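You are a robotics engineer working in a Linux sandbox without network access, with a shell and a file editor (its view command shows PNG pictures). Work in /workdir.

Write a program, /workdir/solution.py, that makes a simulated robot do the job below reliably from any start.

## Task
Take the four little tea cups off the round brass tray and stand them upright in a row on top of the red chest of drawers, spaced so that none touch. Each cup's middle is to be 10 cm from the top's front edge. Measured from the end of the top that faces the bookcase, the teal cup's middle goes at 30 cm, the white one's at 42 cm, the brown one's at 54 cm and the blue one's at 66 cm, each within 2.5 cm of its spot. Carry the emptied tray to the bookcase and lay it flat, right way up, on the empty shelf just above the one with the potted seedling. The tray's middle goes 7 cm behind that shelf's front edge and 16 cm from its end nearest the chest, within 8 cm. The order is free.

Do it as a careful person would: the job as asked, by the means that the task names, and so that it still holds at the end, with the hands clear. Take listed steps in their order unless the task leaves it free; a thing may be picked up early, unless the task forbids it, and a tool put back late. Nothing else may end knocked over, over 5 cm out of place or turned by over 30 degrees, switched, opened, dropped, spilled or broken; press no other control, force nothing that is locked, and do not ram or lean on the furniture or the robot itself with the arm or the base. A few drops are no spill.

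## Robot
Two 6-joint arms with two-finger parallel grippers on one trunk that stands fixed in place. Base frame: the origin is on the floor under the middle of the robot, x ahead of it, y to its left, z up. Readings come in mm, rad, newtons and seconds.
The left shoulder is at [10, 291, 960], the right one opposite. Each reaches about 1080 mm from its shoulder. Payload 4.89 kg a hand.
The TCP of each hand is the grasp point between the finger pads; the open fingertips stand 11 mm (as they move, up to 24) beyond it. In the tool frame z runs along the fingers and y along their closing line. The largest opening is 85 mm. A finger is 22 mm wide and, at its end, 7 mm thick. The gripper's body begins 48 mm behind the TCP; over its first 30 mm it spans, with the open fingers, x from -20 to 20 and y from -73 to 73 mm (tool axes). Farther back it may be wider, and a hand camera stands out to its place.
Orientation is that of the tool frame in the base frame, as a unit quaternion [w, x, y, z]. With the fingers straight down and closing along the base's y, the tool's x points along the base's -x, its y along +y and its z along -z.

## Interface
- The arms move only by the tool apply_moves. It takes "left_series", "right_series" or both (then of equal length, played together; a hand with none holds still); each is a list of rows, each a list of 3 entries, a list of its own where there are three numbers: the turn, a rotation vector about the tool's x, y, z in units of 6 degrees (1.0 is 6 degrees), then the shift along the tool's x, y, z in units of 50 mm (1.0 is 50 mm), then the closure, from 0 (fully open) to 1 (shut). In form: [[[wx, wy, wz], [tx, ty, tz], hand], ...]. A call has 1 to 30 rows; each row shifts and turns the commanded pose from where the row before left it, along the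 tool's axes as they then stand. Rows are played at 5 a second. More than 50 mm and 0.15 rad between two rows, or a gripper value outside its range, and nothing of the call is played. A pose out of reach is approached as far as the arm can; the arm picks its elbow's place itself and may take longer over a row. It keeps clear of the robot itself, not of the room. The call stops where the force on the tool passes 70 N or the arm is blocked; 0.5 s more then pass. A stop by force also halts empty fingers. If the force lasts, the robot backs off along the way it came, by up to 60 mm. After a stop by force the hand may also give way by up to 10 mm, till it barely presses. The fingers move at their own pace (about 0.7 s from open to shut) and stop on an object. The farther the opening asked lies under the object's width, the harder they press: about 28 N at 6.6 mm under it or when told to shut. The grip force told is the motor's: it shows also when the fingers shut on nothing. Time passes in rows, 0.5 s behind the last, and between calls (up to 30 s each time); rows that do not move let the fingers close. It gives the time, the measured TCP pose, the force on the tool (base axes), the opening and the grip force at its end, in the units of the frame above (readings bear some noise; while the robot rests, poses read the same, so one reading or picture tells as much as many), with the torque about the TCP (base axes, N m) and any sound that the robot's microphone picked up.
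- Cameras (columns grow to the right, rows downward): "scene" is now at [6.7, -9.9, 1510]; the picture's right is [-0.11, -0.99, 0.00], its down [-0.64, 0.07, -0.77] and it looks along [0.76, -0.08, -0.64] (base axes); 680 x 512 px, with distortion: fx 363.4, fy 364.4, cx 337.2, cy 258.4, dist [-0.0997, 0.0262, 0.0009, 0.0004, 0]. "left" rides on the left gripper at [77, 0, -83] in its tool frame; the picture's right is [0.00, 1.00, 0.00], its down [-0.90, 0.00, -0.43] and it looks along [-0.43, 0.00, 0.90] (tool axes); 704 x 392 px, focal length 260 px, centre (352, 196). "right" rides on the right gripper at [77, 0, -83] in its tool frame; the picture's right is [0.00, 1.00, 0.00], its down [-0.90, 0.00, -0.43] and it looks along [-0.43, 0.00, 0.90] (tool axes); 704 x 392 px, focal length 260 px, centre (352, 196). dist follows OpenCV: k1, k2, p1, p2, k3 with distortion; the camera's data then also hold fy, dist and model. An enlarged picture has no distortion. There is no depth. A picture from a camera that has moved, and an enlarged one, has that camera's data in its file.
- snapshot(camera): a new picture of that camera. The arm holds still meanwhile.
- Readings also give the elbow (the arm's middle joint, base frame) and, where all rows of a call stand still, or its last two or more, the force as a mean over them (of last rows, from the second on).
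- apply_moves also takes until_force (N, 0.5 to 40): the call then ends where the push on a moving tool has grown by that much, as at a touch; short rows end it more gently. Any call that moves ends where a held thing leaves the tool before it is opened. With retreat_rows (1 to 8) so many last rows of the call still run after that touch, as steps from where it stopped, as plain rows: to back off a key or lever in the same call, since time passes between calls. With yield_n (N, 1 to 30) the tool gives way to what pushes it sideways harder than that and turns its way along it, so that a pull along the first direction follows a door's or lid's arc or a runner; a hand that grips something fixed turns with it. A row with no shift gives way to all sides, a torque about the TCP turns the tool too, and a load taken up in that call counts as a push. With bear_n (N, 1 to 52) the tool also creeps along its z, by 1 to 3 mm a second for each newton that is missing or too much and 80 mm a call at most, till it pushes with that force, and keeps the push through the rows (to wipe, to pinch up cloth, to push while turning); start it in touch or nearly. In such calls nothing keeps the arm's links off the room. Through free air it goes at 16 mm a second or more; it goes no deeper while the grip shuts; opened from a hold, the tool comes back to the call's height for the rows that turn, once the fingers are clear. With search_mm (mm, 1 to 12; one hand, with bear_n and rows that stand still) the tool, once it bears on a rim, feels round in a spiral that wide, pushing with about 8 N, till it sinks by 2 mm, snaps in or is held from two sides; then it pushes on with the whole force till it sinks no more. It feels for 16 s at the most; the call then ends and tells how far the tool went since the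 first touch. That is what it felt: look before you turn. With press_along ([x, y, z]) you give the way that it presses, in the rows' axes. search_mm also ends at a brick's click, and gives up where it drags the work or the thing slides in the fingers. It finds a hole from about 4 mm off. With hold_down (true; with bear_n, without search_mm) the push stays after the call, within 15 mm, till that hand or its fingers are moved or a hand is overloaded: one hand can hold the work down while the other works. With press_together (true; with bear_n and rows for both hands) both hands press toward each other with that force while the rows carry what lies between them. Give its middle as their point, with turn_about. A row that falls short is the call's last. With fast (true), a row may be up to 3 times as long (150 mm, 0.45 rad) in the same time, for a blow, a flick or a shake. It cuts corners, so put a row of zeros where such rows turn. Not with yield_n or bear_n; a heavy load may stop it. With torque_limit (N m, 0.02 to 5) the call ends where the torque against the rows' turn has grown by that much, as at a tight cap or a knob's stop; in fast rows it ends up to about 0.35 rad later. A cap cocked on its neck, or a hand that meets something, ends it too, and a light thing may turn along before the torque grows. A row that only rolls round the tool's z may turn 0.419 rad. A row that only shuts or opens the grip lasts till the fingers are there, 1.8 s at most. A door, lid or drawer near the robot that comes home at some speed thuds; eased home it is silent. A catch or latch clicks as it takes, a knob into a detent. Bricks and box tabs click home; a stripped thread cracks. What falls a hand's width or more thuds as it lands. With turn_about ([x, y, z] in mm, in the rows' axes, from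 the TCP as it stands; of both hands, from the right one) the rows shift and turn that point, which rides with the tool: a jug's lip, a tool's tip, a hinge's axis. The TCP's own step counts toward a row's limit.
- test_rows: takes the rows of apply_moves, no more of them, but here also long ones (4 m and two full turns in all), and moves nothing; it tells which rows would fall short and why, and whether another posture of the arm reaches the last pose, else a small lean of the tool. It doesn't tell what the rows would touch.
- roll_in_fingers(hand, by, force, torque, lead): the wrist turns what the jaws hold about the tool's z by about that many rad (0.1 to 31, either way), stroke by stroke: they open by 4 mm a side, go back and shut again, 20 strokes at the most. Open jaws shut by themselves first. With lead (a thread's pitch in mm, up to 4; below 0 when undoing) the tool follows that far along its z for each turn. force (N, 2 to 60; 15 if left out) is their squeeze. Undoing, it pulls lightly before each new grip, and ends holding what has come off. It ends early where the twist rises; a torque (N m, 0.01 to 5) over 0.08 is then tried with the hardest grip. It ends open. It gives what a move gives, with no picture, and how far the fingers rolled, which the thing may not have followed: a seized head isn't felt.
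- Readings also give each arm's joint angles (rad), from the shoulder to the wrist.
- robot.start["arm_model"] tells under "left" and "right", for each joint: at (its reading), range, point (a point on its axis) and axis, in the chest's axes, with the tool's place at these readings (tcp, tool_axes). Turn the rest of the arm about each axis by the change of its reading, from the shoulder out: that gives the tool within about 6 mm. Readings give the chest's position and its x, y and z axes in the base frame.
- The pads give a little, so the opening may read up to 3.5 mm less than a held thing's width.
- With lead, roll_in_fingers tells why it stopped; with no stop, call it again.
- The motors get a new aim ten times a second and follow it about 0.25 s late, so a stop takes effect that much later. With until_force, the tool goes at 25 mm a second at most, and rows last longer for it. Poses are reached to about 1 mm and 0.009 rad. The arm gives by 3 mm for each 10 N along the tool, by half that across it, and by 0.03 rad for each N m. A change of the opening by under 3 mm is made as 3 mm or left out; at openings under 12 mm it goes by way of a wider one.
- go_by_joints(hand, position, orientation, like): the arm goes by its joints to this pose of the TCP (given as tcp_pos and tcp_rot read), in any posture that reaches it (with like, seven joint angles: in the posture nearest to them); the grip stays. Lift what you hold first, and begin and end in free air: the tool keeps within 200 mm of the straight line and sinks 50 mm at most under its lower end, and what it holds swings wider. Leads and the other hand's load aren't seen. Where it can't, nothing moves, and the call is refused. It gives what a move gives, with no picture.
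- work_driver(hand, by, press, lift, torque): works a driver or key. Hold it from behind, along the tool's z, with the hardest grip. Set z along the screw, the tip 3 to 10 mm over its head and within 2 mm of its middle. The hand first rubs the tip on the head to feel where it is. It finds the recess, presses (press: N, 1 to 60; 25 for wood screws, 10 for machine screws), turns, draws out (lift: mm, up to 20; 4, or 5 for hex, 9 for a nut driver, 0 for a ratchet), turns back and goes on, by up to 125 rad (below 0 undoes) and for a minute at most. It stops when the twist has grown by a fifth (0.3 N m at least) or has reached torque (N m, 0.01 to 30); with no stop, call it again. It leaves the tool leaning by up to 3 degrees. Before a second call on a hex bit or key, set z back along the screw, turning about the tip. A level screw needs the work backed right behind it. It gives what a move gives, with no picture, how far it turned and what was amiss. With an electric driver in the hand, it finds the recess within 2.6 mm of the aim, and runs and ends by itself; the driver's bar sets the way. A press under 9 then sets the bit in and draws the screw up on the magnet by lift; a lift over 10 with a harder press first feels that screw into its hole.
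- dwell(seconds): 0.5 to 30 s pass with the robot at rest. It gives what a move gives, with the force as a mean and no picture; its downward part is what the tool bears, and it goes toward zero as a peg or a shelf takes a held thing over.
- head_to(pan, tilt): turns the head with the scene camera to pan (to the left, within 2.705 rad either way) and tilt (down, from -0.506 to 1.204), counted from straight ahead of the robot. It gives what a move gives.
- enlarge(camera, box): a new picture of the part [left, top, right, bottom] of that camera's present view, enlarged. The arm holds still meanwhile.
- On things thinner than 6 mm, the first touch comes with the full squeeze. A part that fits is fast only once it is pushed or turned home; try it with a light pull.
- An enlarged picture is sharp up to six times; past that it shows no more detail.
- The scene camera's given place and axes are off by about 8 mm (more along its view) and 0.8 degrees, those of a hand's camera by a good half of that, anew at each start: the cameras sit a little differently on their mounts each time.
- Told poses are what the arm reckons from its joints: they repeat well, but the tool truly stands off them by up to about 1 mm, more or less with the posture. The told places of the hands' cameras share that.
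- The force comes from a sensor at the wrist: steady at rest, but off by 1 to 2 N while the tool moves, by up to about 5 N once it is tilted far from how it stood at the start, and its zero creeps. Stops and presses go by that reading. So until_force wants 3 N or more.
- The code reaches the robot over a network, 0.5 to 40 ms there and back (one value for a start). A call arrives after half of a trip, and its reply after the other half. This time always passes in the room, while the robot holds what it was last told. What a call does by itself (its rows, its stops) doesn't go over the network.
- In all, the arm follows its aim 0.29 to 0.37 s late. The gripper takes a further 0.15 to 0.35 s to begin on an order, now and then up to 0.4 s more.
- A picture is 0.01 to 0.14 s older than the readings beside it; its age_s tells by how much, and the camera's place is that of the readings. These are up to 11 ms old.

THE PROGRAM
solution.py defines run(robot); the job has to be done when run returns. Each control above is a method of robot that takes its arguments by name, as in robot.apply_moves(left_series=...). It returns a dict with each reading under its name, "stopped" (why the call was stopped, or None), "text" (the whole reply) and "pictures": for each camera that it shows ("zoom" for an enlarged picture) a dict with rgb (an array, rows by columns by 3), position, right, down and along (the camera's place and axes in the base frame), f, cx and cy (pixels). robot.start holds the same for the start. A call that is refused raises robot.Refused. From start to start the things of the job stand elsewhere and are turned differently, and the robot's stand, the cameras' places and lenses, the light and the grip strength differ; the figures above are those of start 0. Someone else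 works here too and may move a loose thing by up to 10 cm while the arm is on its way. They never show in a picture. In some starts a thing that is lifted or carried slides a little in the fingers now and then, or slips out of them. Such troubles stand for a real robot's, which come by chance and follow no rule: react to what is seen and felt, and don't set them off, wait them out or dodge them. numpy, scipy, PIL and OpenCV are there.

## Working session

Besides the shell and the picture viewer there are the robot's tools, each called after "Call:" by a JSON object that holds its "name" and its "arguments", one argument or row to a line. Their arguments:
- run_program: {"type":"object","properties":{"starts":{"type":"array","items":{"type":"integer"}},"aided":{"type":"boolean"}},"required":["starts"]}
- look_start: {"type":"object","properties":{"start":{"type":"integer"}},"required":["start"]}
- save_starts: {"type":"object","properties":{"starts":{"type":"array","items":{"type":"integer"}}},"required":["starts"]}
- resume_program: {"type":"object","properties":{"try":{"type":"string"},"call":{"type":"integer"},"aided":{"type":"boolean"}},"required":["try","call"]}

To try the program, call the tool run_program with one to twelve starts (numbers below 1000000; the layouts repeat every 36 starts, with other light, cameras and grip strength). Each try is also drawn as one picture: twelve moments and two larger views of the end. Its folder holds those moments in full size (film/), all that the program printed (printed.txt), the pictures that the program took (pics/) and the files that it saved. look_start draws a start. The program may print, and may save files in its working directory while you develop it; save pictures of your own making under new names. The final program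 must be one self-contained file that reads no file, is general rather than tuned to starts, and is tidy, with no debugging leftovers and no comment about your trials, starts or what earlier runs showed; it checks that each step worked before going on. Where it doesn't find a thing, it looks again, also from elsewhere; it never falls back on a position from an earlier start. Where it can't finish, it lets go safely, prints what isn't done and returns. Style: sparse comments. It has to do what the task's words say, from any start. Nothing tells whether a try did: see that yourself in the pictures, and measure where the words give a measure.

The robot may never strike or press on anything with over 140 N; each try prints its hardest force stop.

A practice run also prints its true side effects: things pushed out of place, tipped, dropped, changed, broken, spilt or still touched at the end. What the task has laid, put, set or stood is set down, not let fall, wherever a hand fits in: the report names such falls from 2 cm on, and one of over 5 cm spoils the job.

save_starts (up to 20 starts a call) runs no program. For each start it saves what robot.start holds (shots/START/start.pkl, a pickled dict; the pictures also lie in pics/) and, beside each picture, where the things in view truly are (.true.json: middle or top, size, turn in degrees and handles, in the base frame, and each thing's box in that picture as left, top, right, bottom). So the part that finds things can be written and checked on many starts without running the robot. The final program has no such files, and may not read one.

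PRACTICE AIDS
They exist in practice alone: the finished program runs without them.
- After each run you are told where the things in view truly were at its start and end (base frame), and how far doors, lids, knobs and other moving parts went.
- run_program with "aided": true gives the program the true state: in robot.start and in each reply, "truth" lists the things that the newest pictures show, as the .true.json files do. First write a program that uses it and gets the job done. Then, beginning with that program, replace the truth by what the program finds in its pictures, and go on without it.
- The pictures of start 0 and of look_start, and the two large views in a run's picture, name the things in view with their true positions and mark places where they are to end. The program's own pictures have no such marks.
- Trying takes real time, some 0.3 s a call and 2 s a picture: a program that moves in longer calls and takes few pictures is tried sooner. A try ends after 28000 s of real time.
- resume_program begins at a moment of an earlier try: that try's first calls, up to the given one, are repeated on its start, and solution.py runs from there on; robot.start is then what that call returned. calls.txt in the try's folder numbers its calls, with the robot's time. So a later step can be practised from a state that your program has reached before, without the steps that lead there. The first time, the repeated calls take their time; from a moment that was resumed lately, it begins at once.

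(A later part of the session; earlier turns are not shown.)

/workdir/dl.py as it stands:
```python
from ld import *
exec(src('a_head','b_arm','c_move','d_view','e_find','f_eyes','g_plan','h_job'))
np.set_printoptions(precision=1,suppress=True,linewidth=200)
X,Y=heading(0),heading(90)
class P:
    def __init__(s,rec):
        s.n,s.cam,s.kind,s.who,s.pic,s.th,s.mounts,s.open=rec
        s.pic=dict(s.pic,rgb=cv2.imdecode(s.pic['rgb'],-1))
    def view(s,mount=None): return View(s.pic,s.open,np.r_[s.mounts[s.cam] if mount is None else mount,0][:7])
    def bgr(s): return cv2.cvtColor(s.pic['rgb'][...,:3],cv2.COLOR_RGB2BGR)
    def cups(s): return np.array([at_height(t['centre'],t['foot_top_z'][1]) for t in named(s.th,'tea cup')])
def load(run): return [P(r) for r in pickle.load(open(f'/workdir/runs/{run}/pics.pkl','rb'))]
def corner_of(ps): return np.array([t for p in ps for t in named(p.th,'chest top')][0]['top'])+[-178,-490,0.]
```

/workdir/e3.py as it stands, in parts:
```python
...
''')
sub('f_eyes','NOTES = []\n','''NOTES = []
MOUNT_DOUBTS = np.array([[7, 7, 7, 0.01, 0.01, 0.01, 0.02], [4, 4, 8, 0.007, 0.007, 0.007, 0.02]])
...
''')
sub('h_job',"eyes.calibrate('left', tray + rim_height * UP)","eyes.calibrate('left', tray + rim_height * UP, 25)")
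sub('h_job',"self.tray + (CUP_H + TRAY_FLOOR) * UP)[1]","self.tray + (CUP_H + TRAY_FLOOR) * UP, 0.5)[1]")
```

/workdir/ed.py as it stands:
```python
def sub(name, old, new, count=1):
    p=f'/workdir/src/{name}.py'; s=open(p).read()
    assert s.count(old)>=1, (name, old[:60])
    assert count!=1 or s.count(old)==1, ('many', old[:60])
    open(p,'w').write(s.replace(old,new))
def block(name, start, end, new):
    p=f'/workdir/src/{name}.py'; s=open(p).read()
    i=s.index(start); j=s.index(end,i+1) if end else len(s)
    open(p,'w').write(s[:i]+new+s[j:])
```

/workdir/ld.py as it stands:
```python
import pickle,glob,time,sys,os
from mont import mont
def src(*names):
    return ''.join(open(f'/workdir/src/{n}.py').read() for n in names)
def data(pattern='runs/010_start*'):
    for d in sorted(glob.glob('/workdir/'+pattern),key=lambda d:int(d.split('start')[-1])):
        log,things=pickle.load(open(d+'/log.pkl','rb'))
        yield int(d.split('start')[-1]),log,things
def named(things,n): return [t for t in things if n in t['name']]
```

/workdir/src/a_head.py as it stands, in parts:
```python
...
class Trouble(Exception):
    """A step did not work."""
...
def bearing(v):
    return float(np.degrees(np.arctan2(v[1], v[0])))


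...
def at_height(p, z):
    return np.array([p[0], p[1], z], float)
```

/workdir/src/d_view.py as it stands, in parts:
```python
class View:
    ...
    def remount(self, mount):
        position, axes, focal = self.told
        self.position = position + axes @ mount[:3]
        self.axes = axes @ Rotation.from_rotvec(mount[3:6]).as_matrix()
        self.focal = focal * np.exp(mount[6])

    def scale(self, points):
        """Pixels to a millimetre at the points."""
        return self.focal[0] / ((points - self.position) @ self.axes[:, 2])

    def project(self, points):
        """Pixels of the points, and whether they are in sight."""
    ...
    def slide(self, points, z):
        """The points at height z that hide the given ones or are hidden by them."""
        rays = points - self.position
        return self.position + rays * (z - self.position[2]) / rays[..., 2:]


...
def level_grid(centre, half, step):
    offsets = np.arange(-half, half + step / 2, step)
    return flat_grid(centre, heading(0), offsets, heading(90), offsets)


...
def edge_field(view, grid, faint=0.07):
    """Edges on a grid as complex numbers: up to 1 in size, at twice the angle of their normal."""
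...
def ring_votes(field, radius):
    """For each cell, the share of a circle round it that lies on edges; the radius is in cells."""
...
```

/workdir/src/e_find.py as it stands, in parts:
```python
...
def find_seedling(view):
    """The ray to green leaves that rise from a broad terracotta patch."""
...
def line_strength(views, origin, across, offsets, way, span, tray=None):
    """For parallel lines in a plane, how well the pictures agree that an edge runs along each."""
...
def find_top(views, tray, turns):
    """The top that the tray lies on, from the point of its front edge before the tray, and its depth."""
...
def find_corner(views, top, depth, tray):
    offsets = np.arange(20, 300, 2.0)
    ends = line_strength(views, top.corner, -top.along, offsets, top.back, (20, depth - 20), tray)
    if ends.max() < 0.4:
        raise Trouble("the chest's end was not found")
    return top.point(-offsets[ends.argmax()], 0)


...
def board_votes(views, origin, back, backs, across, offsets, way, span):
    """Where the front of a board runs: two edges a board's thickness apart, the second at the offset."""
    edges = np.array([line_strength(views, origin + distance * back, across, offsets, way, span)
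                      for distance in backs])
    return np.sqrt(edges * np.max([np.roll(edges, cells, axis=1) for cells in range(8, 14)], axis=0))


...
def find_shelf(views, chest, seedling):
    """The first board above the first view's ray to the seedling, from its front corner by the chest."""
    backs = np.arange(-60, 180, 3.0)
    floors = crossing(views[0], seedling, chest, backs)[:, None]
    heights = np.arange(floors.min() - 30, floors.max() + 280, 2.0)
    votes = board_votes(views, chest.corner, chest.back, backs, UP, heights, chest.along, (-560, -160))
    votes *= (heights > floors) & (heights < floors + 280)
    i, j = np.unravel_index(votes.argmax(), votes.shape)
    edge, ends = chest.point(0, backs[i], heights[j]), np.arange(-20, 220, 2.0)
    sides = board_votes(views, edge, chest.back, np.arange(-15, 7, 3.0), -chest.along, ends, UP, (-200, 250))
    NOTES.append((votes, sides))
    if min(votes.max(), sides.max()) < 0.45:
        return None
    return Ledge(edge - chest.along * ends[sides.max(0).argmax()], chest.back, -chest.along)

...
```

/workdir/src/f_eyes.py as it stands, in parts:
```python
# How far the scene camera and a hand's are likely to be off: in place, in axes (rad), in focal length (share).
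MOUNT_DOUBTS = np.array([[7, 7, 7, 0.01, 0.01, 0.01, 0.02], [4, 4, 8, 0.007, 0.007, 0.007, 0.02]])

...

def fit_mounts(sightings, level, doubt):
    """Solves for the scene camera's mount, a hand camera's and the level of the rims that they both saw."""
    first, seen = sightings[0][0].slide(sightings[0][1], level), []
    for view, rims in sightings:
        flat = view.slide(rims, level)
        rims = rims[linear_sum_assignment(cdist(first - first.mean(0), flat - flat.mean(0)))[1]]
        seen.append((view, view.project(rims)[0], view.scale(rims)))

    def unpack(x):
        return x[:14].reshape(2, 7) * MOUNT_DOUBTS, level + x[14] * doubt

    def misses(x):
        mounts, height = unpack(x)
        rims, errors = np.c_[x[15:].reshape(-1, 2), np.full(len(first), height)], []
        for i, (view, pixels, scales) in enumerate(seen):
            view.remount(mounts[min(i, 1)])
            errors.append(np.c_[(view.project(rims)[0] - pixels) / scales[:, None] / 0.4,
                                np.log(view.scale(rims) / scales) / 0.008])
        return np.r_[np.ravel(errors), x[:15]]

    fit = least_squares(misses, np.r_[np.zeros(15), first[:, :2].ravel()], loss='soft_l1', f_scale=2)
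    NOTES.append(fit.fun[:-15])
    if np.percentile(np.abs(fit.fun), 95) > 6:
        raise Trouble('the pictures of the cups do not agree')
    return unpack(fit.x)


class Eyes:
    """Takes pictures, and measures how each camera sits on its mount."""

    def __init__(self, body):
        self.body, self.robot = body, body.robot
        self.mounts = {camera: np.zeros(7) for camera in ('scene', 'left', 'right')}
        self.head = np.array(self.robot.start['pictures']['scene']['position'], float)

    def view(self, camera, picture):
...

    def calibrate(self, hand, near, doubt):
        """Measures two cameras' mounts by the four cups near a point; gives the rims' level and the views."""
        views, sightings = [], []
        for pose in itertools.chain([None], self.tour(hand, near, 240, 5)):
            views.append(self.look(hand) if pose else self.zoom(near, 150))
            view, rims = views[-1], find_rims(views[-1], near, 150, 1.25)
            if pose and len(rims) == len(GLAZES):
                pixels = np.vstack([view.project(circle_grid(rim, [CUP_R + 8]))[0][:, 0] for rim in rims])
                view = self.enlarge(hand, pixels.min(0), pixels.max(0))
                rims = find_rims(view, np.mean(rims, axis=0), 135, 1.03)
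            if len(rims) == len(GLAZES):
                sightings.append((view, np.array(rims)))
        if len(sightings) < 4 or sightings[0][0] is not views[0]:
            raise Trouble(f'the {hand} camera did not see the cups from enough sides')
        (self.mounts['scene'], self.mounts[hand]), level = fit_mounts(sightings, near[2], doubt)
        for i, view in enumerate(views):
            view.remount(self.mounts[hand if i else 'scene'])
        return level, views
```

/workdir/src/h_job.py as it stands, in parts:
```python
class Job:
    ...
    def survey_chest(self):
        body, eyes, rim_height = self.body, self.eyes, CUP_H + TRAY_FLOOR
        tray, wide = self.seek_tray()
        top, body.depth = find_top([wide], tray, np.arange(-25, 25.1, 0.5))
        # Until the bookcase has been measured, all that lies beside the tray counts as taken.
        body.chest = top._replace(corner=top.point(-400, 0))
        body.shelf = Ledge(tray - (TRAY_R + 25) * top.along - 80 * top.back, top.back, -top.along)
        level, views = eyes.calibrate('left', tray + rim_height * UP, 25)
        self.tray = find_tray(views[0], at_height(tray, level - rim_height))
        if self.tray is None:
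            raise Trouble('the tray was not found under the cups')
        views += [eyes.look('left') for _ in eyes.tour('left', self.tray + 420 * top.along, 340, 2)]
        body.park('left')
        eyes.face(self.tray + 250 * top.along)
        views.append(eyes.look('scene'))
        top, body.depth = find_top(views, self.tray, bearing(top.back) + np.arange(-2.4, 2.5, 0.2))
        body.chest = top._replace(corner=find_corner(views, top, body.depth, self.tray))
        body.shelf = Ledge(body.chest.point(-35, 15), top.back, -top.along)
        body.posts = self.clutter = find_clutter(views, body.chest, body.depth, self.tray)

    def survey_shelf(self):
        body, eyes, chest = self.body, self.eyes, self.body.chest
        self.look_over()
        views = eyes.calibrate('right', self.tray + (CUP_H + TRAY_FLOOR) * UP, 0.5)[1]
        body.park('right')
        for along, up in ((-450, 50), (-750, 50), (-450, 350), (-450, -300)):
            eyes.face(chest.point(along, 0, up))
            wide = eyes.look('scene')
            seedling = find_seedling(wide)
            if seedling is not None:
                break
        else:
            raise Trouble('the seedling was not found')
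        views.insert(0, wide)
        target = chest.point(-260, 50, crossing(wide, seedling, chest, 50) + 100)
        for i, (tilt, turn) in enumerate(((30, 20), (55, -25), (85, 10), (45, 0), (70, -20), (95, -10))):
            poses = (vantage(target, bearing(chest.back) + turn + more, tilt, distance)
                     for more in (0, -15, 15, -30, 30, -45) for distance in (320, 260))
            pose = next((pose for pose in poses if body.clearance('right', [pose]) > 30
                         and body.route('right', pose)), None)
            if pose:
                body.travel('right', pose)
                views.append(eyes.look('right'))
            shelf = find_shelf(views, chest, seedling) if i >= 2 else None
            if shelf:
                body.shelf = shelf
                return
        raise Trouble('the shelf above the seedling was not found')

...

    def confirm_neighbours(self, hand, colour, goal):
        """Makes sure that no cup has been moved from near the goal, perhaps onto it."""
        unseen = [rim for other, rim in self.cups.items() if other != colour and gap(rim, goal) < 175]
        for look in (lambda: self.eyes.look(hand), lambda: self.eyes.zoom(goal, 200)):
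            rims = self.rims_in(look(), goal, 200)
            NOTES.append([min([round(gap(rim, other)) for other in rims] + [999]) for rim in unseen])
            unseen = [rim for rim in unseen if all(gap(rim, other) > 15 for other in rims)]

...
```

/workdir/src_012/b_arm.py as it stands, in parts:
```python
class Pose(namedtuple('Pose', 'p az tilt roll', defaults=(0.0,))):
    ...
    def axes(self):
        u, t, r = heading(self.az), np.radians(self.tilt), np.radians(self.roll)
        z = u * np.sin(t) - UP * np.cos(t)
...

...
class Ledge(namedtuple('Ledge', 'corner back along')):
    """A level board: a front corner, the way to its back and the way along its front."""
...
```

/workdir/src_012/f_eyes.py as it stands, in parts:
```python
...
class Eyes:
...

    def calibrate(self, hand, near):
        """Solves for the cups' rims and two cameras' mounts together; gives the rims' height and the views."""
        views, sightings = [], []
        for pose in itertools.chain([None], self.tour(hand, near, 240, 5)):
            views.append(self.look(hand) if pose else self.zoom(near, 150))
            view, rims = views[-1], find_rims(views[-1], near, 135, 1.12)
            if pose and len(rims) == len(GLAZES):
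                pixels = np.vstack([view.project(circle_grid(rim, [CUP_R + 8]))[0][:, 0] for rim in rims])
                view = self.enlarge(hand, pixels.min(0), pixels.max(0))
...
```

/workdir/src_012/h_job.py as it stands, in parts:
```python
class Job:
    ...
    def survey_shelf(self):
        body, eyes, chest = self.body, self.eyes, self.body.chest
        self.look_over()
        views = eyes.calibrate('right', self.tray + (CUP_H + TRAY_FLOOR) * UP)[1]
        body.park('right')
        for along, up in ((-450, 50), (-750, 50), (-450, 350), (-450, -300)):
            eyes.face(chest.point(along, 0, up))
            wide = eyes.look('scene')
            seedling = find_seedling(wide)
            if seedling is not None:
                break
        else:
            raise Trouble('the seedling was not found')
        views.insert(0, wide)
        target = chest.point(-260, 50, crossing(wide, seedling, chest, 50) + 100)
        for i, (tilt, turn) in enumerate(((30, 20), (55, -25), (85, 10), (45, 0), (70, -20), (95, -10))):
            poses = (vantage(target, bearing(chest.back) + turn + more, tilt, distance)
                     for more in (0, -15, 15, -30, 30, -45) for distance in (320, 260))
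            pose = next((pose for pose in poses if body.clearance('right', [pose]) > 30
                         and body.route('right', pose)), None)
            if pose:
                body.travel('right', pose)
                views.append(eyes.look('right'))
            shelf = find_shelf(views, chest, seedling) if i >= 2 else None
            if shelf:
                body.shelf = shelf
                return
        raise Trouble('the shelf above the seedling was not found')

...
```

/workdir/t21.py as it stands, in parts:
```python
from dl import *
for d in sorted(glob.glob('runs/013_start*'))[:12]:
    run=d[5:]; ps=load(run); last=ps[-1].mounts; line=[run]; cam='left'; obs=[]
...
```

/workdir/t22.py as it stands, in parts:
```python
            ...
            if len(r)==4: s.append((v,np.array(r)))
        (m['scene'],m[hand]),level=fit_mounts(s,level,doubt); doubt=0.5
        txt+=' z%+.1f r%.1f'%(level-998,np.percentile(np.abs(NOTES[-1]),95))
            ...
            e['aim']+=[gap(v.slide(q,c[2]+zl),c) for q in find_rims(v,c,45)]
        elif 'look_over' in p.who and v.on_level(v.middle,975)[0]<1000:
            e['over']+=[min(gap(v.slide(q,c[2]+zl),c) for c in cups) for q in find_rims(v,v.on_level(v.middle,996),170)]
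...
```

```bash
cd /workdir && cat > e4.py <<'E'
from ed import *
block('f_eyes','def fit_mounts','class Eyes:','''def fit_mounts(sightings, level):
    """Solves for the scene camera's mount, a hand camera's and the true level of the rims that both saw."""
    first, seen = sightings[0][0].slide(sightings[0][1], level), []
    for view, rims in sightings:
        flat = view.slide(rims, level)
        rims = rims[linear_sum_assignment(cdist(first - first.mean(0), flat - flat.mean(0)))[1]]
        seen.append((view, view.project(rims)[0], view.scale(rims)))

    def unpack(x):
        return x[:14].reshape(2, 7) * MOUNT_DOUBTS, first + 10 * np.c_[x[15:].reshape(-1, 2), np.full(len(first), x[14])]

    def misses(x):
        (mounts, rims), errors = unpack(x), []
        for i, (view, pixels, scales) in enumerate(seen):
            view.remount(mounts[min(i, 1)])
            errors.append(np.c_[(view.project(rims)[0] - pixels) / scales[:, None] / 0.4,
                                (view.scale(rims) / scales - 1) / 0.008])
        return np.r_[np.ravel(errors), x[:14]]

    fit = least_squares(misses, np.zeros(15 + 2 * len(first)), loss='soft_l1', f_scale=2)
    NOTES.append(fit.fun[:-14])
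    if np.percentile(np.abs(fit.fun), 95) > 6:
        raise Trouble('the pictures of the cups do not agree')
    mounts, rims = unpack(fit.x)
    return mounts, rims[0, 2]


''')
sub('f_eyes','[4, 4, 8, 0.007, 0.007, 0.007, 0.02]','[4, 4, 9, 0.007, 0.007, 0.007, 0.012]')
sub('f_eyes','hand, near, doubt):','hand, near):')
sub('f_eyes',"""        (self.mounts['scene'], self.mounts[hand]), level = fit_mounts(sightings, near[2], doubt)
""","""        (scene, self.mounts[hand]), level = fit_mounts(sightings, near[2])
        if not self.mounts['scene'].any():
            self.mounts['scene'] = scene
""")
sub('h_job',"rim_height * UP, 25)","rim_height * UP)")
sub('h_job',"* UP, 0.5)[1]","* UP)[1]")
E
python e4.py; sed -i "s/(m\['scene'\],m\[hand\]),level=fit_mounts(s,level,doubt); doubt=0.5/(sc,m[hand]),level=fit_mounts(s,level); m['scene']=sc if hand=='left' else m['scene']/; s/elif 'look_over' in p.who and/elif ('look_over' in p.who or 'see_tray' in p.who) and/" t22.py; python t22.py
```

```text
012_start11  z-0.3 r0.6 z-1.8 r1.7 f [-0.3 -0.   1.2] aim 0.8 1.2 over 0.9 1.9
012_start15  z-0.1 r0.9 z-1.8 r1.0 f [0.2 1.4 0.3] aim 0.8 1.1 over 1.3 2.6
012_start2  z-0.4 r0.8 z-1.6 r1.0 f [-0.7  0.1  0.1] aim 1.5 1.9 over 0.9 1.6
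012_start6  z-0.2 r0.8 z-2.2 r1.0 f [-0.3  0.4  0.3] aim 0.9 1.3 over 1.4 2.1
013_start17  z+0.4 r1.9 z-2.2 r1.0 f [-1.4  0.7  0.6] aim 0.9 1.7 over 0.8 1.4
013_start18  z-0.7 r0.6 z-2.7 r0.6 f [-0.6  0.3 -0. ] aim 0.9 1.7 over 1.0 1.9
013_start19  z-0.6 r0.7 z-2.5 r0.9 f [ 0.3 -0.   0.6] aim 0.9 1.3 over 1.8 2.7
013_start20  z+0.5 r0.6 z-1.4 r0.7 f [ 0.1 -0.1  0.5] aim 0.9 1.3 over 0.6 1.4
013_start21  z-0.2 r0.6 z-2.3 r1.4 f [-0.9  0.3  0.5] aim 1.0 2.1 over 1.2 2.1
013_start23  z-0.3 r1.1 z-1.6 r1.7 f [-1.6  0.1  0.7] aim 0.0 0.0 over 1.3 1.7
013_start24  z-0.5 r1.1 z-1.5 r0.7 f [-0.   1.2  0.2] aim 1.0 1.9 over 1.3 2.0
013_start25  z-0.4 r2.3 z-1.7 r2.1 f [0.9 1.5 0.5] aim 1.8 2.3 over 2.0 3.3
013_start26  z-1.0 r1.3 z-2.0 r1.9 f [-1.6  0.5  0.3] aim 0.9 1.8 over 0.9 2.2
013_start27  z-0.5 r1.1 z-1.2 r0.9 f [3.1 0.5 0.4] aim 0.9 2.0 over 0.7 1.6
013_start28  z-0.1 r0.8 z-2.9 r1.2 f [-0.3 -0.1  0.4] aim 0.9 1.9 over 1.3 2.5
013_start29  z-0.4 r0.5 z-1.9 r0.8 f [ 1.  -0.1  0. ] aim 1.2 1.7 over 1.1 1.3
```

```bash
cd /workdir && cat > t24.py <<'E'
from dl import *
M=pickle.load(open('mounts3.pkl','rb'))
def sets(run):
    ps=load(run); m,zl=M[run] if run in M else (ps[-1].mounts,0)
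    n0=[p.n for p in ps if p.cam=='scene' and 'calibrate' in p.who]
    nl=min(p.n for p in ps if 'see_tray' in p.who)
    ch=[p for p in ps if n0[0]<=p.n<nl and (p.kind=='snapshot' or p.cam=='scene')]
    n1=min([p.n for p in ps if 'see_tray' in p.who and p.n>n0[-1]]+[999])
    sh=[p for p in ps if n0[-1]<=p.n<n1 and (p.kind=='snapshot' or p.cam=='scene')]
    wide=[p for p in sh if p.cam=='scene' and p.kind=='snapshot'][-1]
    sh=[wide]+[p for p in sh if not (p.cam=='scene' and p.kind=='snapshot')]
    tray=at_height([t for p in ps for t in named(p.th,'offering')][0]['centre'],950+zl)
    return corner_of(ps),tray,[p.view(m[p.cam]) for p in ch],[p.view(m[p.cam]) for p in sh]
if __name__=='__main__':
  for d in sorted(glob.glob('runs/01[2-3]_start*')):
    run=d[5:]; c,tray,ch,sh=sets(run)
    top,depth=find_top(ch,tray,np.arange(-2.4,2.5,0.2)); chest=top._replace(corner=find_corner(ch,top,depth,tray))
    seed=find_seedling(sh[0]); out=[]
    for n in range(10,len(sh)+1):
        s=find_shelf(sh[:n],chest,seed); out.append((s and s.corner-c-[78,-70,190],[round(float(v.max()),2) for v in NOTES[-1]]))
    print(run,chest.corner-c,round(bearing(chest.back),2),depth,out)
E
python t24.py
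```

```text
012_start11 [-2.2 -1.9 -0.3] -0.1 348.0 [(array([-2.3, -4. , -4.9]), [0.77, 0.65])]
012_start15 [-5.7 -0.2 -0.1] 0.15 352.0 [(array([-2.5,  6. , -0.7]), [0.73, 0.56])]
012_start2 [-1.5 -1.7 -0.4] -0.22 348.0 [(array([-1.7,  0. , -5. ]), [0.56, 0.49]), (array([-1.7,  0. , -5. ]), [0.6, 0.51]), (array([-1.7,  0. , -5. ]), [0.63, 0.53])]
012_start6 [-2.4 -4.5 -0.2] 0.32 350.0 [(array([ 0.9, -0. , -7.4]), [0.72, 0.52])]
013_start17 [-4.6  0.3  0.4] -0.27 348.0 [(array([-1.9, -0. , -1.3]), [0.75, 0.66])]
013_start18 [-1.9 -2.  -0.7] 0.04 348.0 [(array([-7.9, -2. , -0.8]), [0.75, 0.65])]
013_start19 [-1.2  0.1 -0.6] -0.09 350.0 [(array([-7.3, -2. ,  0.3]), [0.53, 0.46])]
013_start20 [ 0.3 -3.2  0.5] 0.16 348.0 [(array([-2.5,  1. ,  1. ]), [0.52, 0.56])]
013_start21 [-5.2 -1.8 -0.2] -0.13 350.0 [(array([-2.4, -0. , -0.7]), [0.75, 0.68])]
013_start23 [-1.  -1.  -0.3] -0.02 346.0 [(None, [0.61, 0.43])]
013_start24 [-4.1 -1.9 -0.5] -0.07 346.0 [(array([-1.2, -2. , -2.1]), [0.78, 0.66])]
013_start25 [-1.3 -0.8 -0.4] -0.14 348.0 [(None, [0.57, 0.42])]
013_start26 [-5.5 -2.3 -1. ] 0.23 350.0 [(array([-2.2,  0. , -2.3]), [0.77, 0.53])]
013_start27 [-2.9 -1.4 -0.5] -0.37 344.0 [(array([-0.3, -1.9, -0.8]), [0.76, 0.67])]
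013_start28 [-5.1 -0.9 -0.1] -0.06 352.0 [(array([-2.2,  1. , -0.1]), [0.77, 0.57])]
013_start29 [ 0.2 -3.1 -0.4] 0.07 348.0 [(array([-2.8,  1. , -6.1]), [0.57, 0.7])]
```

```bash
cd /workdir && cat > t25.py <<'E'
from t24 import *
ends=np.arange(-20,220,2.0); rows=[]; im=[]
for d in sorted(glob.glob('runs/01[2-3]_start*')):
    run=d[5:]; c,tray,ch,sh=sets(run); sh=sh[:10]
    edge=c+[76,0,189]; hand=[sh[0]]+sh[7:]
    cues={'all':board_votes(sh,edge,X,np.arange(-15,7,3.0),-Y,ends,UP,(-200,250)).max(0),
      'own':board_votes(hand,edge,X,np.arange(-15,7,3.0),-Y,ends,UP,(-200,250)).max(0),
      'own up':board_votes(hand,edge,X,np.arange(-15,7,3.0),-Y,ends,UP,(0,270)).max(0),
      'crease':line_strength(sh[7:],edge,-Y,ends,X,(10,200)),
      'face':line_strength(sh[7:],edge,-Y,ends,UP,(-18,-3)),
      }
    t=np.abs(ends-70)<=6; f=np.abs(ends-70)>15
    print(run,' '.join('%s %.2f/%.2f@%d'%(k,v[t].max(),v[f].max(),ends[f][v[f].argmax()]) for k,v in cues.items()))
    im.append(np.hstack([np.r_[v,1] for v in cues.values()]))
cv2.imwrite('pics/m.png',cv2.resize((np.array(im)*255).astype(np.uint8),None,fx=2.5,fy=20,interpolation=cv2.INTER_NEAREST))
E
python t25.py
```

```text
012_start11 all 0.64/0.45@98 own 0.67/0.53@98 own up 0.69/0.53@98 crease 0.25/0.13@216 face 0.73/0.70@48
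012_start15 all 0.66/0.45@102 own 0.68/0.48@204 own up 0.71/0.45@88 crease 0.34/0.11@122 face 0.76/0.72@44
012_start2 all 0.53/0.41@98 own 0.71/0.57@98 own up 0.75/0.54@98 crease 0.28/0.15@212 face 0.76/0.67@46
012_start6 all 0.51/0.44@210 own 0.71/0.52@210 own up 0.72/0.51@88 crease 0.33/0.17@174 face 0.76/0.62@46
013_start17 all 0.66/0.58@98 own 0.73/0.57@98 own up 0.72/0.56@98 crease 0.37/0.16@216 face 0.75/0.65@46
013_start18 all 0.62/0.54@136 own 0.71/0.53@98 own up 0.71/0.49@100 crease 0.33/0.12@216 face 0.77/0.44@46
013_start19 all 0.49/0.41@94 own 0.70/0.55@100 own up 0.72/0.51@102 crease 0.30/0.11@-18 face 0.71/0.71@48
013_start20 all 0.56/0.38@176 own 0.72/0.49@100 own up 0.73/0.43@90 crease 0.35/0.19@168 face 0.76/0.57@46
013_start21 all 0.62/0.48@138 own 0.70/0.57@96 own up 0.73/0.57@96 crease 0.33/0.15@210 face 0.76/0.70@46
013_start23 all 0.47/0.32@100 own 0.69/0.55@100 own up 0.69/0.48@98 crease 0.32/0.15@-18 face 0.76/0.65@46
013_start24 all 0.63/0.53@180 own 0.71/0.55@98 own up 0.73/0.48@98 crease 0.31/0.18@208 face 0.77/0.61@46
013_start25 all 0.44/0.36@146 own 0.73/0.51@98 own up 0.72/0.50@88 crease 0.36/0.12@166 face 0.76/0.70@46
013_start26 all 0.62/0.51@174 own 0.69/0.57@98 own up 0.72/0.53@98 crease 0.38/0.16@216 face 0.75/0.54@46
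013_start27 all 0.59/0.48@104 own 0.71/0.44@98 own up 0.70/0.51@100 crease 0.29/0.10@176 face 0.76/0.56@46
013_start28 all 0.58/0.49@194 own 0.72/0.54@100 own up 0.71/0.55@98 crease 0.32/0.13@216 face 0.76/0.70@46
013_start29 all 0.65/0.40@162 own 0.74/0.52@154 own up 0.74/0.47@86 crease 0.30/0.13@198 face 0.76/0.52@54
```

```bash
cd /workdir && cat > e5.py <<'E'
from ed import *
block('e_find','    sides = board_votes(views, edge','NOTES = []','''    sides = (board_votes(views, edge, chest.back, np.arange(-15, 7, 3.0), -chest.along, ends, UP, (0, 270)).max(0)
             + line_strength(views[1:], edge, -chest.along, ends, chest.back, (10, 200)))
    NOTES.append((votes, sides))
    if votes.max() < 0.5 or sides.max() < 0.75:
        return None
    return Ledge(edge - chest.along * ends[sides.argmax()], chest.back, -chest.along)

''')
sub('h_job',"        views = eyes.calibrate('right', self.tray + (CUP_H + TRAY_FLOOR) * UP)[1]\n","        eyes.calibrate('right', self.tray + (CUP_H + TRAY_FLOOR) * UP)\n")
sub('h_job',"        views.insert(0, wide)\n","        views = [wide]\n")
E
python e5.py; cat > t26.py <<'E'
from t24 import *
for d in sorted(glob.glob('runs/01[2-3]_start*')):
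    run=d[5:]; c,tray,ch,sh=sets(run); sh=[sh[0]]+sh[7:10]
    chest=Ledge(c+[-2,-1,0],X,Y); seed=find_seedling(sh[0]); s=find_shelf(sh,chest,seed); v,sd=NOTES[-1]
    i,j=np.unravel_index(v.argmax(),v.shape); w=v.copy(); w[max(0,i-6):i+7,max(0,j-8):j+9]=0; k=sd.argmax(); u=sd.copy(); u[max(0,k-7):k+8]=0
    print(run,s and s.corner-c-[78,-70,190],'%.2f/%.2f  %.2f/%.2f'%(v.max(),w.max(),sd.max(),u.max()))
E
python t26.py
```

```text
012_start11 [-2.  -1.   0.1] 0.76/0.66  0.99/0.50
012_start15 [-2.  -1.   2.1] 0.70/0.58  1.08/0.48
012_start2 [-2.   1.  -0.5] 0.77/0.64  1.01/0.58
012_start6 [-5.  -3.   0.6] 0.75/0.62  0.99/0.50
013_start17 [-2. -1. -1.] 0.76/0.66  1.08/0.59
013_start18 [-8.   1.  -2.5] 0.75/0.60  0.96/0.52
013_start19 [-8.  -1.   0.1] 0.74/0.58  1.05/0.50
013_start20 [-2.  -1.   1.9] 0.75/0.57  1.09/0.46
013_start21 [-2. -1.  0.] 0.75/0.62  1.04/0.54
013_start23 [-2.  -1.  -1.5] 0.77/0.60  1.02/0.44
013_start24 [-2.   1.  -2.1] 0.77/0.64  1.11/0.54
013_start25 [-2.  -1.  -0.9] 0.78/0.63  1.09/0.51
013_start26 [-2.  -1.  -0.8] 0.75/0.63  1.12/0.55
013_start27 [-5.  -1.  -0.5] 0.76/0.63  1.02/0.49
013_start28 [-2.  -1.  -0.6] 0.77/0.65  1.02/0.55
013_start29 [-2.   1.  -0.1] 0.77/0.64  1.03/0.49
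```

```bash
cd /workdir && cat > t27.py <<'E'
from dl import *
M=pickle.load(open('mounts3.pkl','rb'))
def sag(v,rim):
    drops=np.arange(-6,27,2.0); best=[]
    for d in drops:
        votes=ring_votes(edge_field(v,level_grid(rim-d*UP,42,1.0))[0],np.mean(RIM_EDGES)); best.append(votes[38:47,38:47].max())
    return drops,np.array(best)
for d in sorted(glob.glob('runs/013_start*')):
    run=d[5:]; out=[]
    for p in load(run):
        if 'confirm_neighbours' not in p.who or p.cam=='scene': continue
        v=p.view(M[run][0][p.cam]); pos,axes,_=v.told; ax=axes@LENS_AXES.T; tcp=pos-ax@LENS; nominal=tcp-5*ax[:,2]
        t=min(named(p.th,'tea cup'),key=lambda t:gap(t['centre'],tcp)); true=np.array(t['centre'])+21.5*UP
        v.opening=None; ds,b=sag(v,nominal)
        out.append('%s t%d: %d %.2f/%.2f'%((true-nominal).round().astype(int),t['tilt'],ds[b.argmax()],b[:7].max(),b[8:].max()))
    print(run[9:],' | '.join(out))
E
python t27.py
```

```text
17 [ 0 -1 -2] t4: 4 0.66/0.40 | [-2  0 -1] t0: 2 0.72/0.47 | [0 0 0] t1: 2 0.79/0.37 | [ 0 -2  0] t5: -2 0.69/0.27
18 [2 0 0] t1: 2 0.71/0.50 | [ 2 -1  0] t1: 0 0.77/0.48 | [ 1  0 -1] t0: 0 0.70/0.47 | [ 0 -1  0] t0: 2 0.80/0.31
19 [ 0 -1  0] t1: 0 0.82/0.53 | [-2 -2 -1] t0: 2 0.78/0.33 | [ 0  0 -1] t2: 2 0.77/0.34 | [ 1 -3  0] t4: 0 0.62/0.20
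20 [ 0  0 -1] t1: 2 0.73/0.48 | [-1  0 -1] t0: 2 0.78/0.32 | [ 0 -1  0] t0: 2 0.80/0.61 | [ 0  0 -1] t0: 0 0.81/0.28 | [1 0 0] t1: 0 0.75/0.71
21 [ 1  0 -1] t1: 2 0.81/0.44 | [0 2 0] t0: 0 0.75/0.33 | [ 1  0 -1] t1: -2 0.81/0.30 | [ 1  0 -2] t0: 2 0.79/0.64
23 
24 [0 0 0] t0: -2 0.76/0.56 | [ 1 -1  0] t1: 0 0.80/0.51 | [1 0 0] t0: -2 0.67/0.45 | [ 0 -1 -1] t0: 0 0.79/0.39
25 [-2  0 -2] t1: 0 0.82/0.43 | [-1  0  0] t1: 0 0.68/0.47 | [-1 -1 -1] t0: 2 0.78/0.42 | [ 0 -1  0] t1: 0 0.80/0.64
26 [ -2   0 -20] t5: 26 0.40/0.74 | [-1 -2  0] t0: 4 0.72/0.58 | [ 0 -2 -1] t1: 2 0.78/0.50 | [-1 -1 -2] t1: 4 0.66/0.48 | [ 1 -2  0] t0: 2 0.81/0.31
27 [4 5 0] t0: 2 0.74/0.58 | [5 1 1] t0: 2 0.73/0.48 | [ 4 -1  1] t0: 0 0.67/0.47 | [1 6 1] t1: 0 0.77/0.44
28 [-1  1  0] t0: 0 0.82/0.49 | [-1 -1  0] t1: 2 0.80/0.47 | [-1  0 -1] t0: 2 0.80/0.31 | [-1  1 -1] t0: 2 0.75/0.29
29 [-2 -1  0] t0: 2 0.76/0.51
```

```bash
cd /workdir && for s in 18 20 24; do echo == $s; grep -E "snapshot|enlarge|^# move|^# neigh" runs/013_start$s/dev.txt | awk '/^#/{print substr($0,1,150); next}{k=$0; sub(/^.*\] \[\(/,"",k); gsub(/\(.cup., |\(.ray., /,"",k); if(k!=p && $1>60) print $1,$5,$6,k; p=k}' | cut -c1-170 | grep -v "Move(" | head -24; done
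```

```text
== 18
74 ['move_cup', 'confirm_neighbours', 'cup', [596, -76, 976], 0), [605, -150, 976], 0), [687, 180, 1027], 1), [690, -140, 976], 0), [657, -120, 959], 0)]
76 ['confirm_neighbours', 'zoom', 'cup', [596, -76, 976], 0), [605, -150, 976], 0), [687, 179, 1027], 1), [690, -140, 976], 0), [657, -120, 959], 0)]
# neighbours [] []
83 ['see_tray', 'zoom', 'cup', [596, -76, 976], 0), [605, -150, 976], 0), [688, 179, 971], 0), [690, -140, 976], 0), [657, -120, 959], 0)]
96 ['move_cup', 'confirm_neighbours', 'cup', [688, 419, 1026], 1), [605, -150, 976], 0), [688, 179, 971], 0), [690, -140, 976], 0), [657, -120, 959], 0)]
98 ['confirm_neighbours', 'zoom', 'cup', [688, 419, 1027], 1), [605, -150, 976], 0), [688, 179, 971], 0), [690, -140, 976], 0), [657, -120, 959], 0)]
# neighbours [] []
105 ['see_tray', 'zoom', 'cup', [689, 420, 971], 0), [605, -150, 976], 0), [688, 179, 971], 0), [690, -140, 976], 0), [657, -120, 959], 0)]
121 ['move_cup', 'confirm_neighbours', 'cup', [689, 420, 971], 0), [688, 300, 1027], 0), [688, 179, 971], 0), [690, -140, 976], 0), [657, -120, 959], 0)]
# neighbours [2, 238] [1]
130 ['see_tray', 'zoom', 'cup', [689, 420, 971], 0), [687, 300, 971], 0), [688, 179, 971], 0), [690, -140, 976], 0), [657, -120, 959], 0)]
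145 ['move_cup', 'confirm_neighbours', 'cup', [689, 420, 971], 0), [687, 300, 971], 0), [688, 179, 971], 0), [687, 60, 1027], 0), [657, -120, 959], 0)]
147 ['confirm_neighbours', 'zoom', 'cup', [689, 420, 971], 0), [687, 300, 971], 0), [688, 179, 971], 0), [687, 59, 1027], 0), [657, -120, 959], 0)]
# neighbours [999] [1]
154 ['see_tray', 'zoom', 'cup', [689, 420, 971], 0), [687, 300, 971], 0), [688, 179, 971], 0), [687, 60, 971], 0), [657, -120, 959], 0)]
# move None
169 ['see_tray', 'zoom', 'cup', [689, 420, 971], 0), [687, 300, 971], 0), [688, 179, 971], 0), [687, 60, 971], 0), [724, -131, 959], 0)]
# move None
186 ['see_tray', 'zoom', 'cup', [689, 420, 971], 0), [687, 300, 971], 0), [688, 179, 971], 0), [687, 60, 971], 0), [646, -131, 959], 0)]
# move None
205 ['see_tray', 'zoom', 'cup', [689, 420, 971], 0), [687, 300, 971], 0), [688, 179, 971], 0), [687, 60, 971], 0), [723, -473, 1149], 0)]
# move None
== 20
75 ['move_cup', 'confirm_neighbours', 'cup', [766, -118, 976], 0), [736, 248, 1025], 1), [774, -204, 976], 0), [688, -200, 976], 0), [713, -171, 959], 0)]
77 ['confirm_neighbours', 'zoom', 'cup', [766, -118, 976], 0), [736, 247, 1025], 1), [774, -204, 976], 0), [688, -200, 976], 0), [713, -171, 959], 0)]
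# neighbours [] []
84 ['see_tray', 'zoom', 'cup', [766, -118, 976], 0), [736, 247, 971], 0), [774, -204, 976], 0), [688, -200, 976], 0), [713, -171, 959], 0)]
99 ['move_cup', 'confirm_neighbours', 'cup', [766, -118, 976], 0), [736, 247, 971], 0), [774, -204, 976], 0), [737, 7, 1027], 0), [713, -171, 959], 0)]
101 ['confirm_neighbours', 'zoom', 'cup', [766, -118, 976], 0), [736, 247, 971], 0), [774, -204, 976], 0), [737, 7, 1026], 0), [713, -171, 959], 0)]
# neighbours [999] [3]
108 ['see_tray', 'zoom', 'cup', [766, -118, 976], 0), [736, 247, 971], 0), [774, -204, 976], 0), [736, 8, 971], 0), [713, -171, 959], 0)]
115 ['move_cup', 'aim_at_cup', 'cup', [766, -118, 976], 0), [736, 247, 971], 0), [774, -204, 976], 0), [818, -29, 971], 0), [713, -171, 959], 0)]
123 ['move_cup', 'confirm_neighbours', 'cup', [736, 368, 1028], 0), [736, 247, 971], 0), [774, -204, 976], 0), [818, -29, 971], 0), [713, -171, 959], 0)]
# neighbours [999] [1]
132 ['see_tray', 'zoom', 'cup', [736, 367, 971], 0), [736, 247, 971], 0), [774, -204, 976], 0), [818, -29, 971], 0), [713, -171, 959], 0)]
147 ['move_cup', 'confirm_neighbours', 'cup', [736, 367, 971], 0), [736, 247, 971], 0), [774, -204, 976], 0), [737, 9, 1027], 0), [713, -171, 959], 0)]
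149 ['confirm_neighbours', 'zoom', 'cup', [736, 367, 971], 0), [736, 247, 971], 0), [774, -204, 976], 0), [737, 9, 1026], 0), [713, -171, 959], 0)]
# neighbours [] []
156 ['see_tray', 'zoom', 'cup', [736, 367, 971], 0), [736, 247, 971], 0), [774, -204, 976], 0), [736, 8, 971], 0), [713, -171, 959], 0)]
172 ['move_cup', 'confirm_neighbours', 'cup', [736, 367, 971], 0), [736, 247, 971], 0), [738, 127, 1029], 1), [736, 8, 971], 0), [713, -171, 959], 0)]
174 ['confirm_neighbours', 'zoom', 'cup', [736, 367, 971], 0), [736, 247, 971], 0), [738, 126, 1029], 1), [736, 8, 971], 0), [713, -171, 959], 0)]
# neighbours [999, 999] [1, 239]
182 ['see_tray', 'zoom', 'cup', [736, 367, 971], 0), [736, 247, 971], 0), [737, 127, 971], 0), [736, 8, 971], 0), [713, -171, 959], 0)]
# move None
197 ['see_tray', 'zoom', 'cup', [736, 367, 971], 0), [736, 247, 971], 0), [737, 127, 971], 0), [736, 8, 971], 0), [696, -170, 959], 0)]
# move None
216 ['see_tray', 'zoom', 'cup', [736, 367, 971], 0), [736, 247, 971], 0), [737, 127, 971], 0), [736, 8, 971], 0), [776, -520, 1149], 0)]
== 24
75 ['move_cup', 'confirm_neighbours', 'cup', [596, -76, 976], 0), [605, -150, 976], 0), [682, 179, 1026], 0), [690, -140, 976], 0), [657, -120, 959], 0)]
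77 ['confirm_neighbours', 'zoom', 'cup', [596, -76, 976], 0), [605, -150, 976], 0), [683, 179, 1026], 0), [690, -140, 976], 0), [657, -120, 959], 0)]
# neighbours [] []
84 ['see_tray', 'zoom', 'cup', [596, -76, 976], 0), [605, -150, 976], 0), [682, 180, 971], 0), [690, -140, 976], 0), [657, -120, 959], 0)]
97 ['move_cup', 'confirm_neighbours', 'cup', [681, 419, 1025], 1), [605, -150, 976], 0), [682, 180, 971], 0), [690, -140, 976], 0), [657, -120, 959], 0)]
# neighbours [] []
106 ['see_tray', 'zoom', 'cup', [683, 418, 971], 0), [605, -150, 976], 0), [682, 180, 971], 0), [690, -140, 976], 0), [657, -120, 959], 0)]
122 ['move_cup', 'confirm_neighbours', 'cup', [683, 418, 971], 0), [682, 300, 1025], 0), [682, 180, 971], 0), [690, -140, 976], 0), [657, -120, 959], 0)]
124 ['confirm_neighbours', 'zoom', 'cup', [683, 418, 971], 0), [681, 300, 1025], 0), [682, 180, 971], 0), [690, -140, 976], 0), [657, -120, 959], 0)]
# neighbours [1, 237] [0]
131 ['see_tray', 'zoom', 'cup', [683, 418, 971], 0), [682, 301, 971], 0), [682, 180, 971], 0), [690, -140, 976], 0), [657, -120, 959], 0)]
146 ['move_cup', 'confirm_neighbours', 'cup', [683, 418, 971], 0), [682, 301, 971], 0), [682, 180, 971], 0), [682, 59, 1024], 0), [657, -120, 959], 0)]
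148 ['confirm_neighbours', 'zoom', 'cup', [683, 418, 971], 0), [682, 301, 971], 0), [682, 180, 971], 0), [682, 59, 1024], 1), [657, -120, 959], 0)]
# neighbours [999] [0]
155 ['see_tray', 'zoom', 'cup', [683, 418, 971], 0), [682, 301, 971], 0), [682, 180, 971], 0), [681, 59, 971], 0), [657, -120, 959], 0)]
# move None
170 ['see_tray', 'zoom', 'cup', [683, 418, 971], 0), [682, 301, 971], 0), [682, 180, 971], 0), [681, 59, 971], 0), [719, -107, 959], 0)]
# move None
187 ['see_tray', 'zoom', 'cup', [683, 418, 971], 0), [682, 301, 971], 0), [682, 180, 971], 0), [681, 59, 971], 0), [639, -106, 959], 0)]
# move None
206 ['see_tray', 'zoom', 'cup', [683, 418, 971], 0), [682, 301, 971], 0), [682, 180, 971], 0), [681, 59, 971], 0), [728, -472, 1149], 0)]
# move None
```

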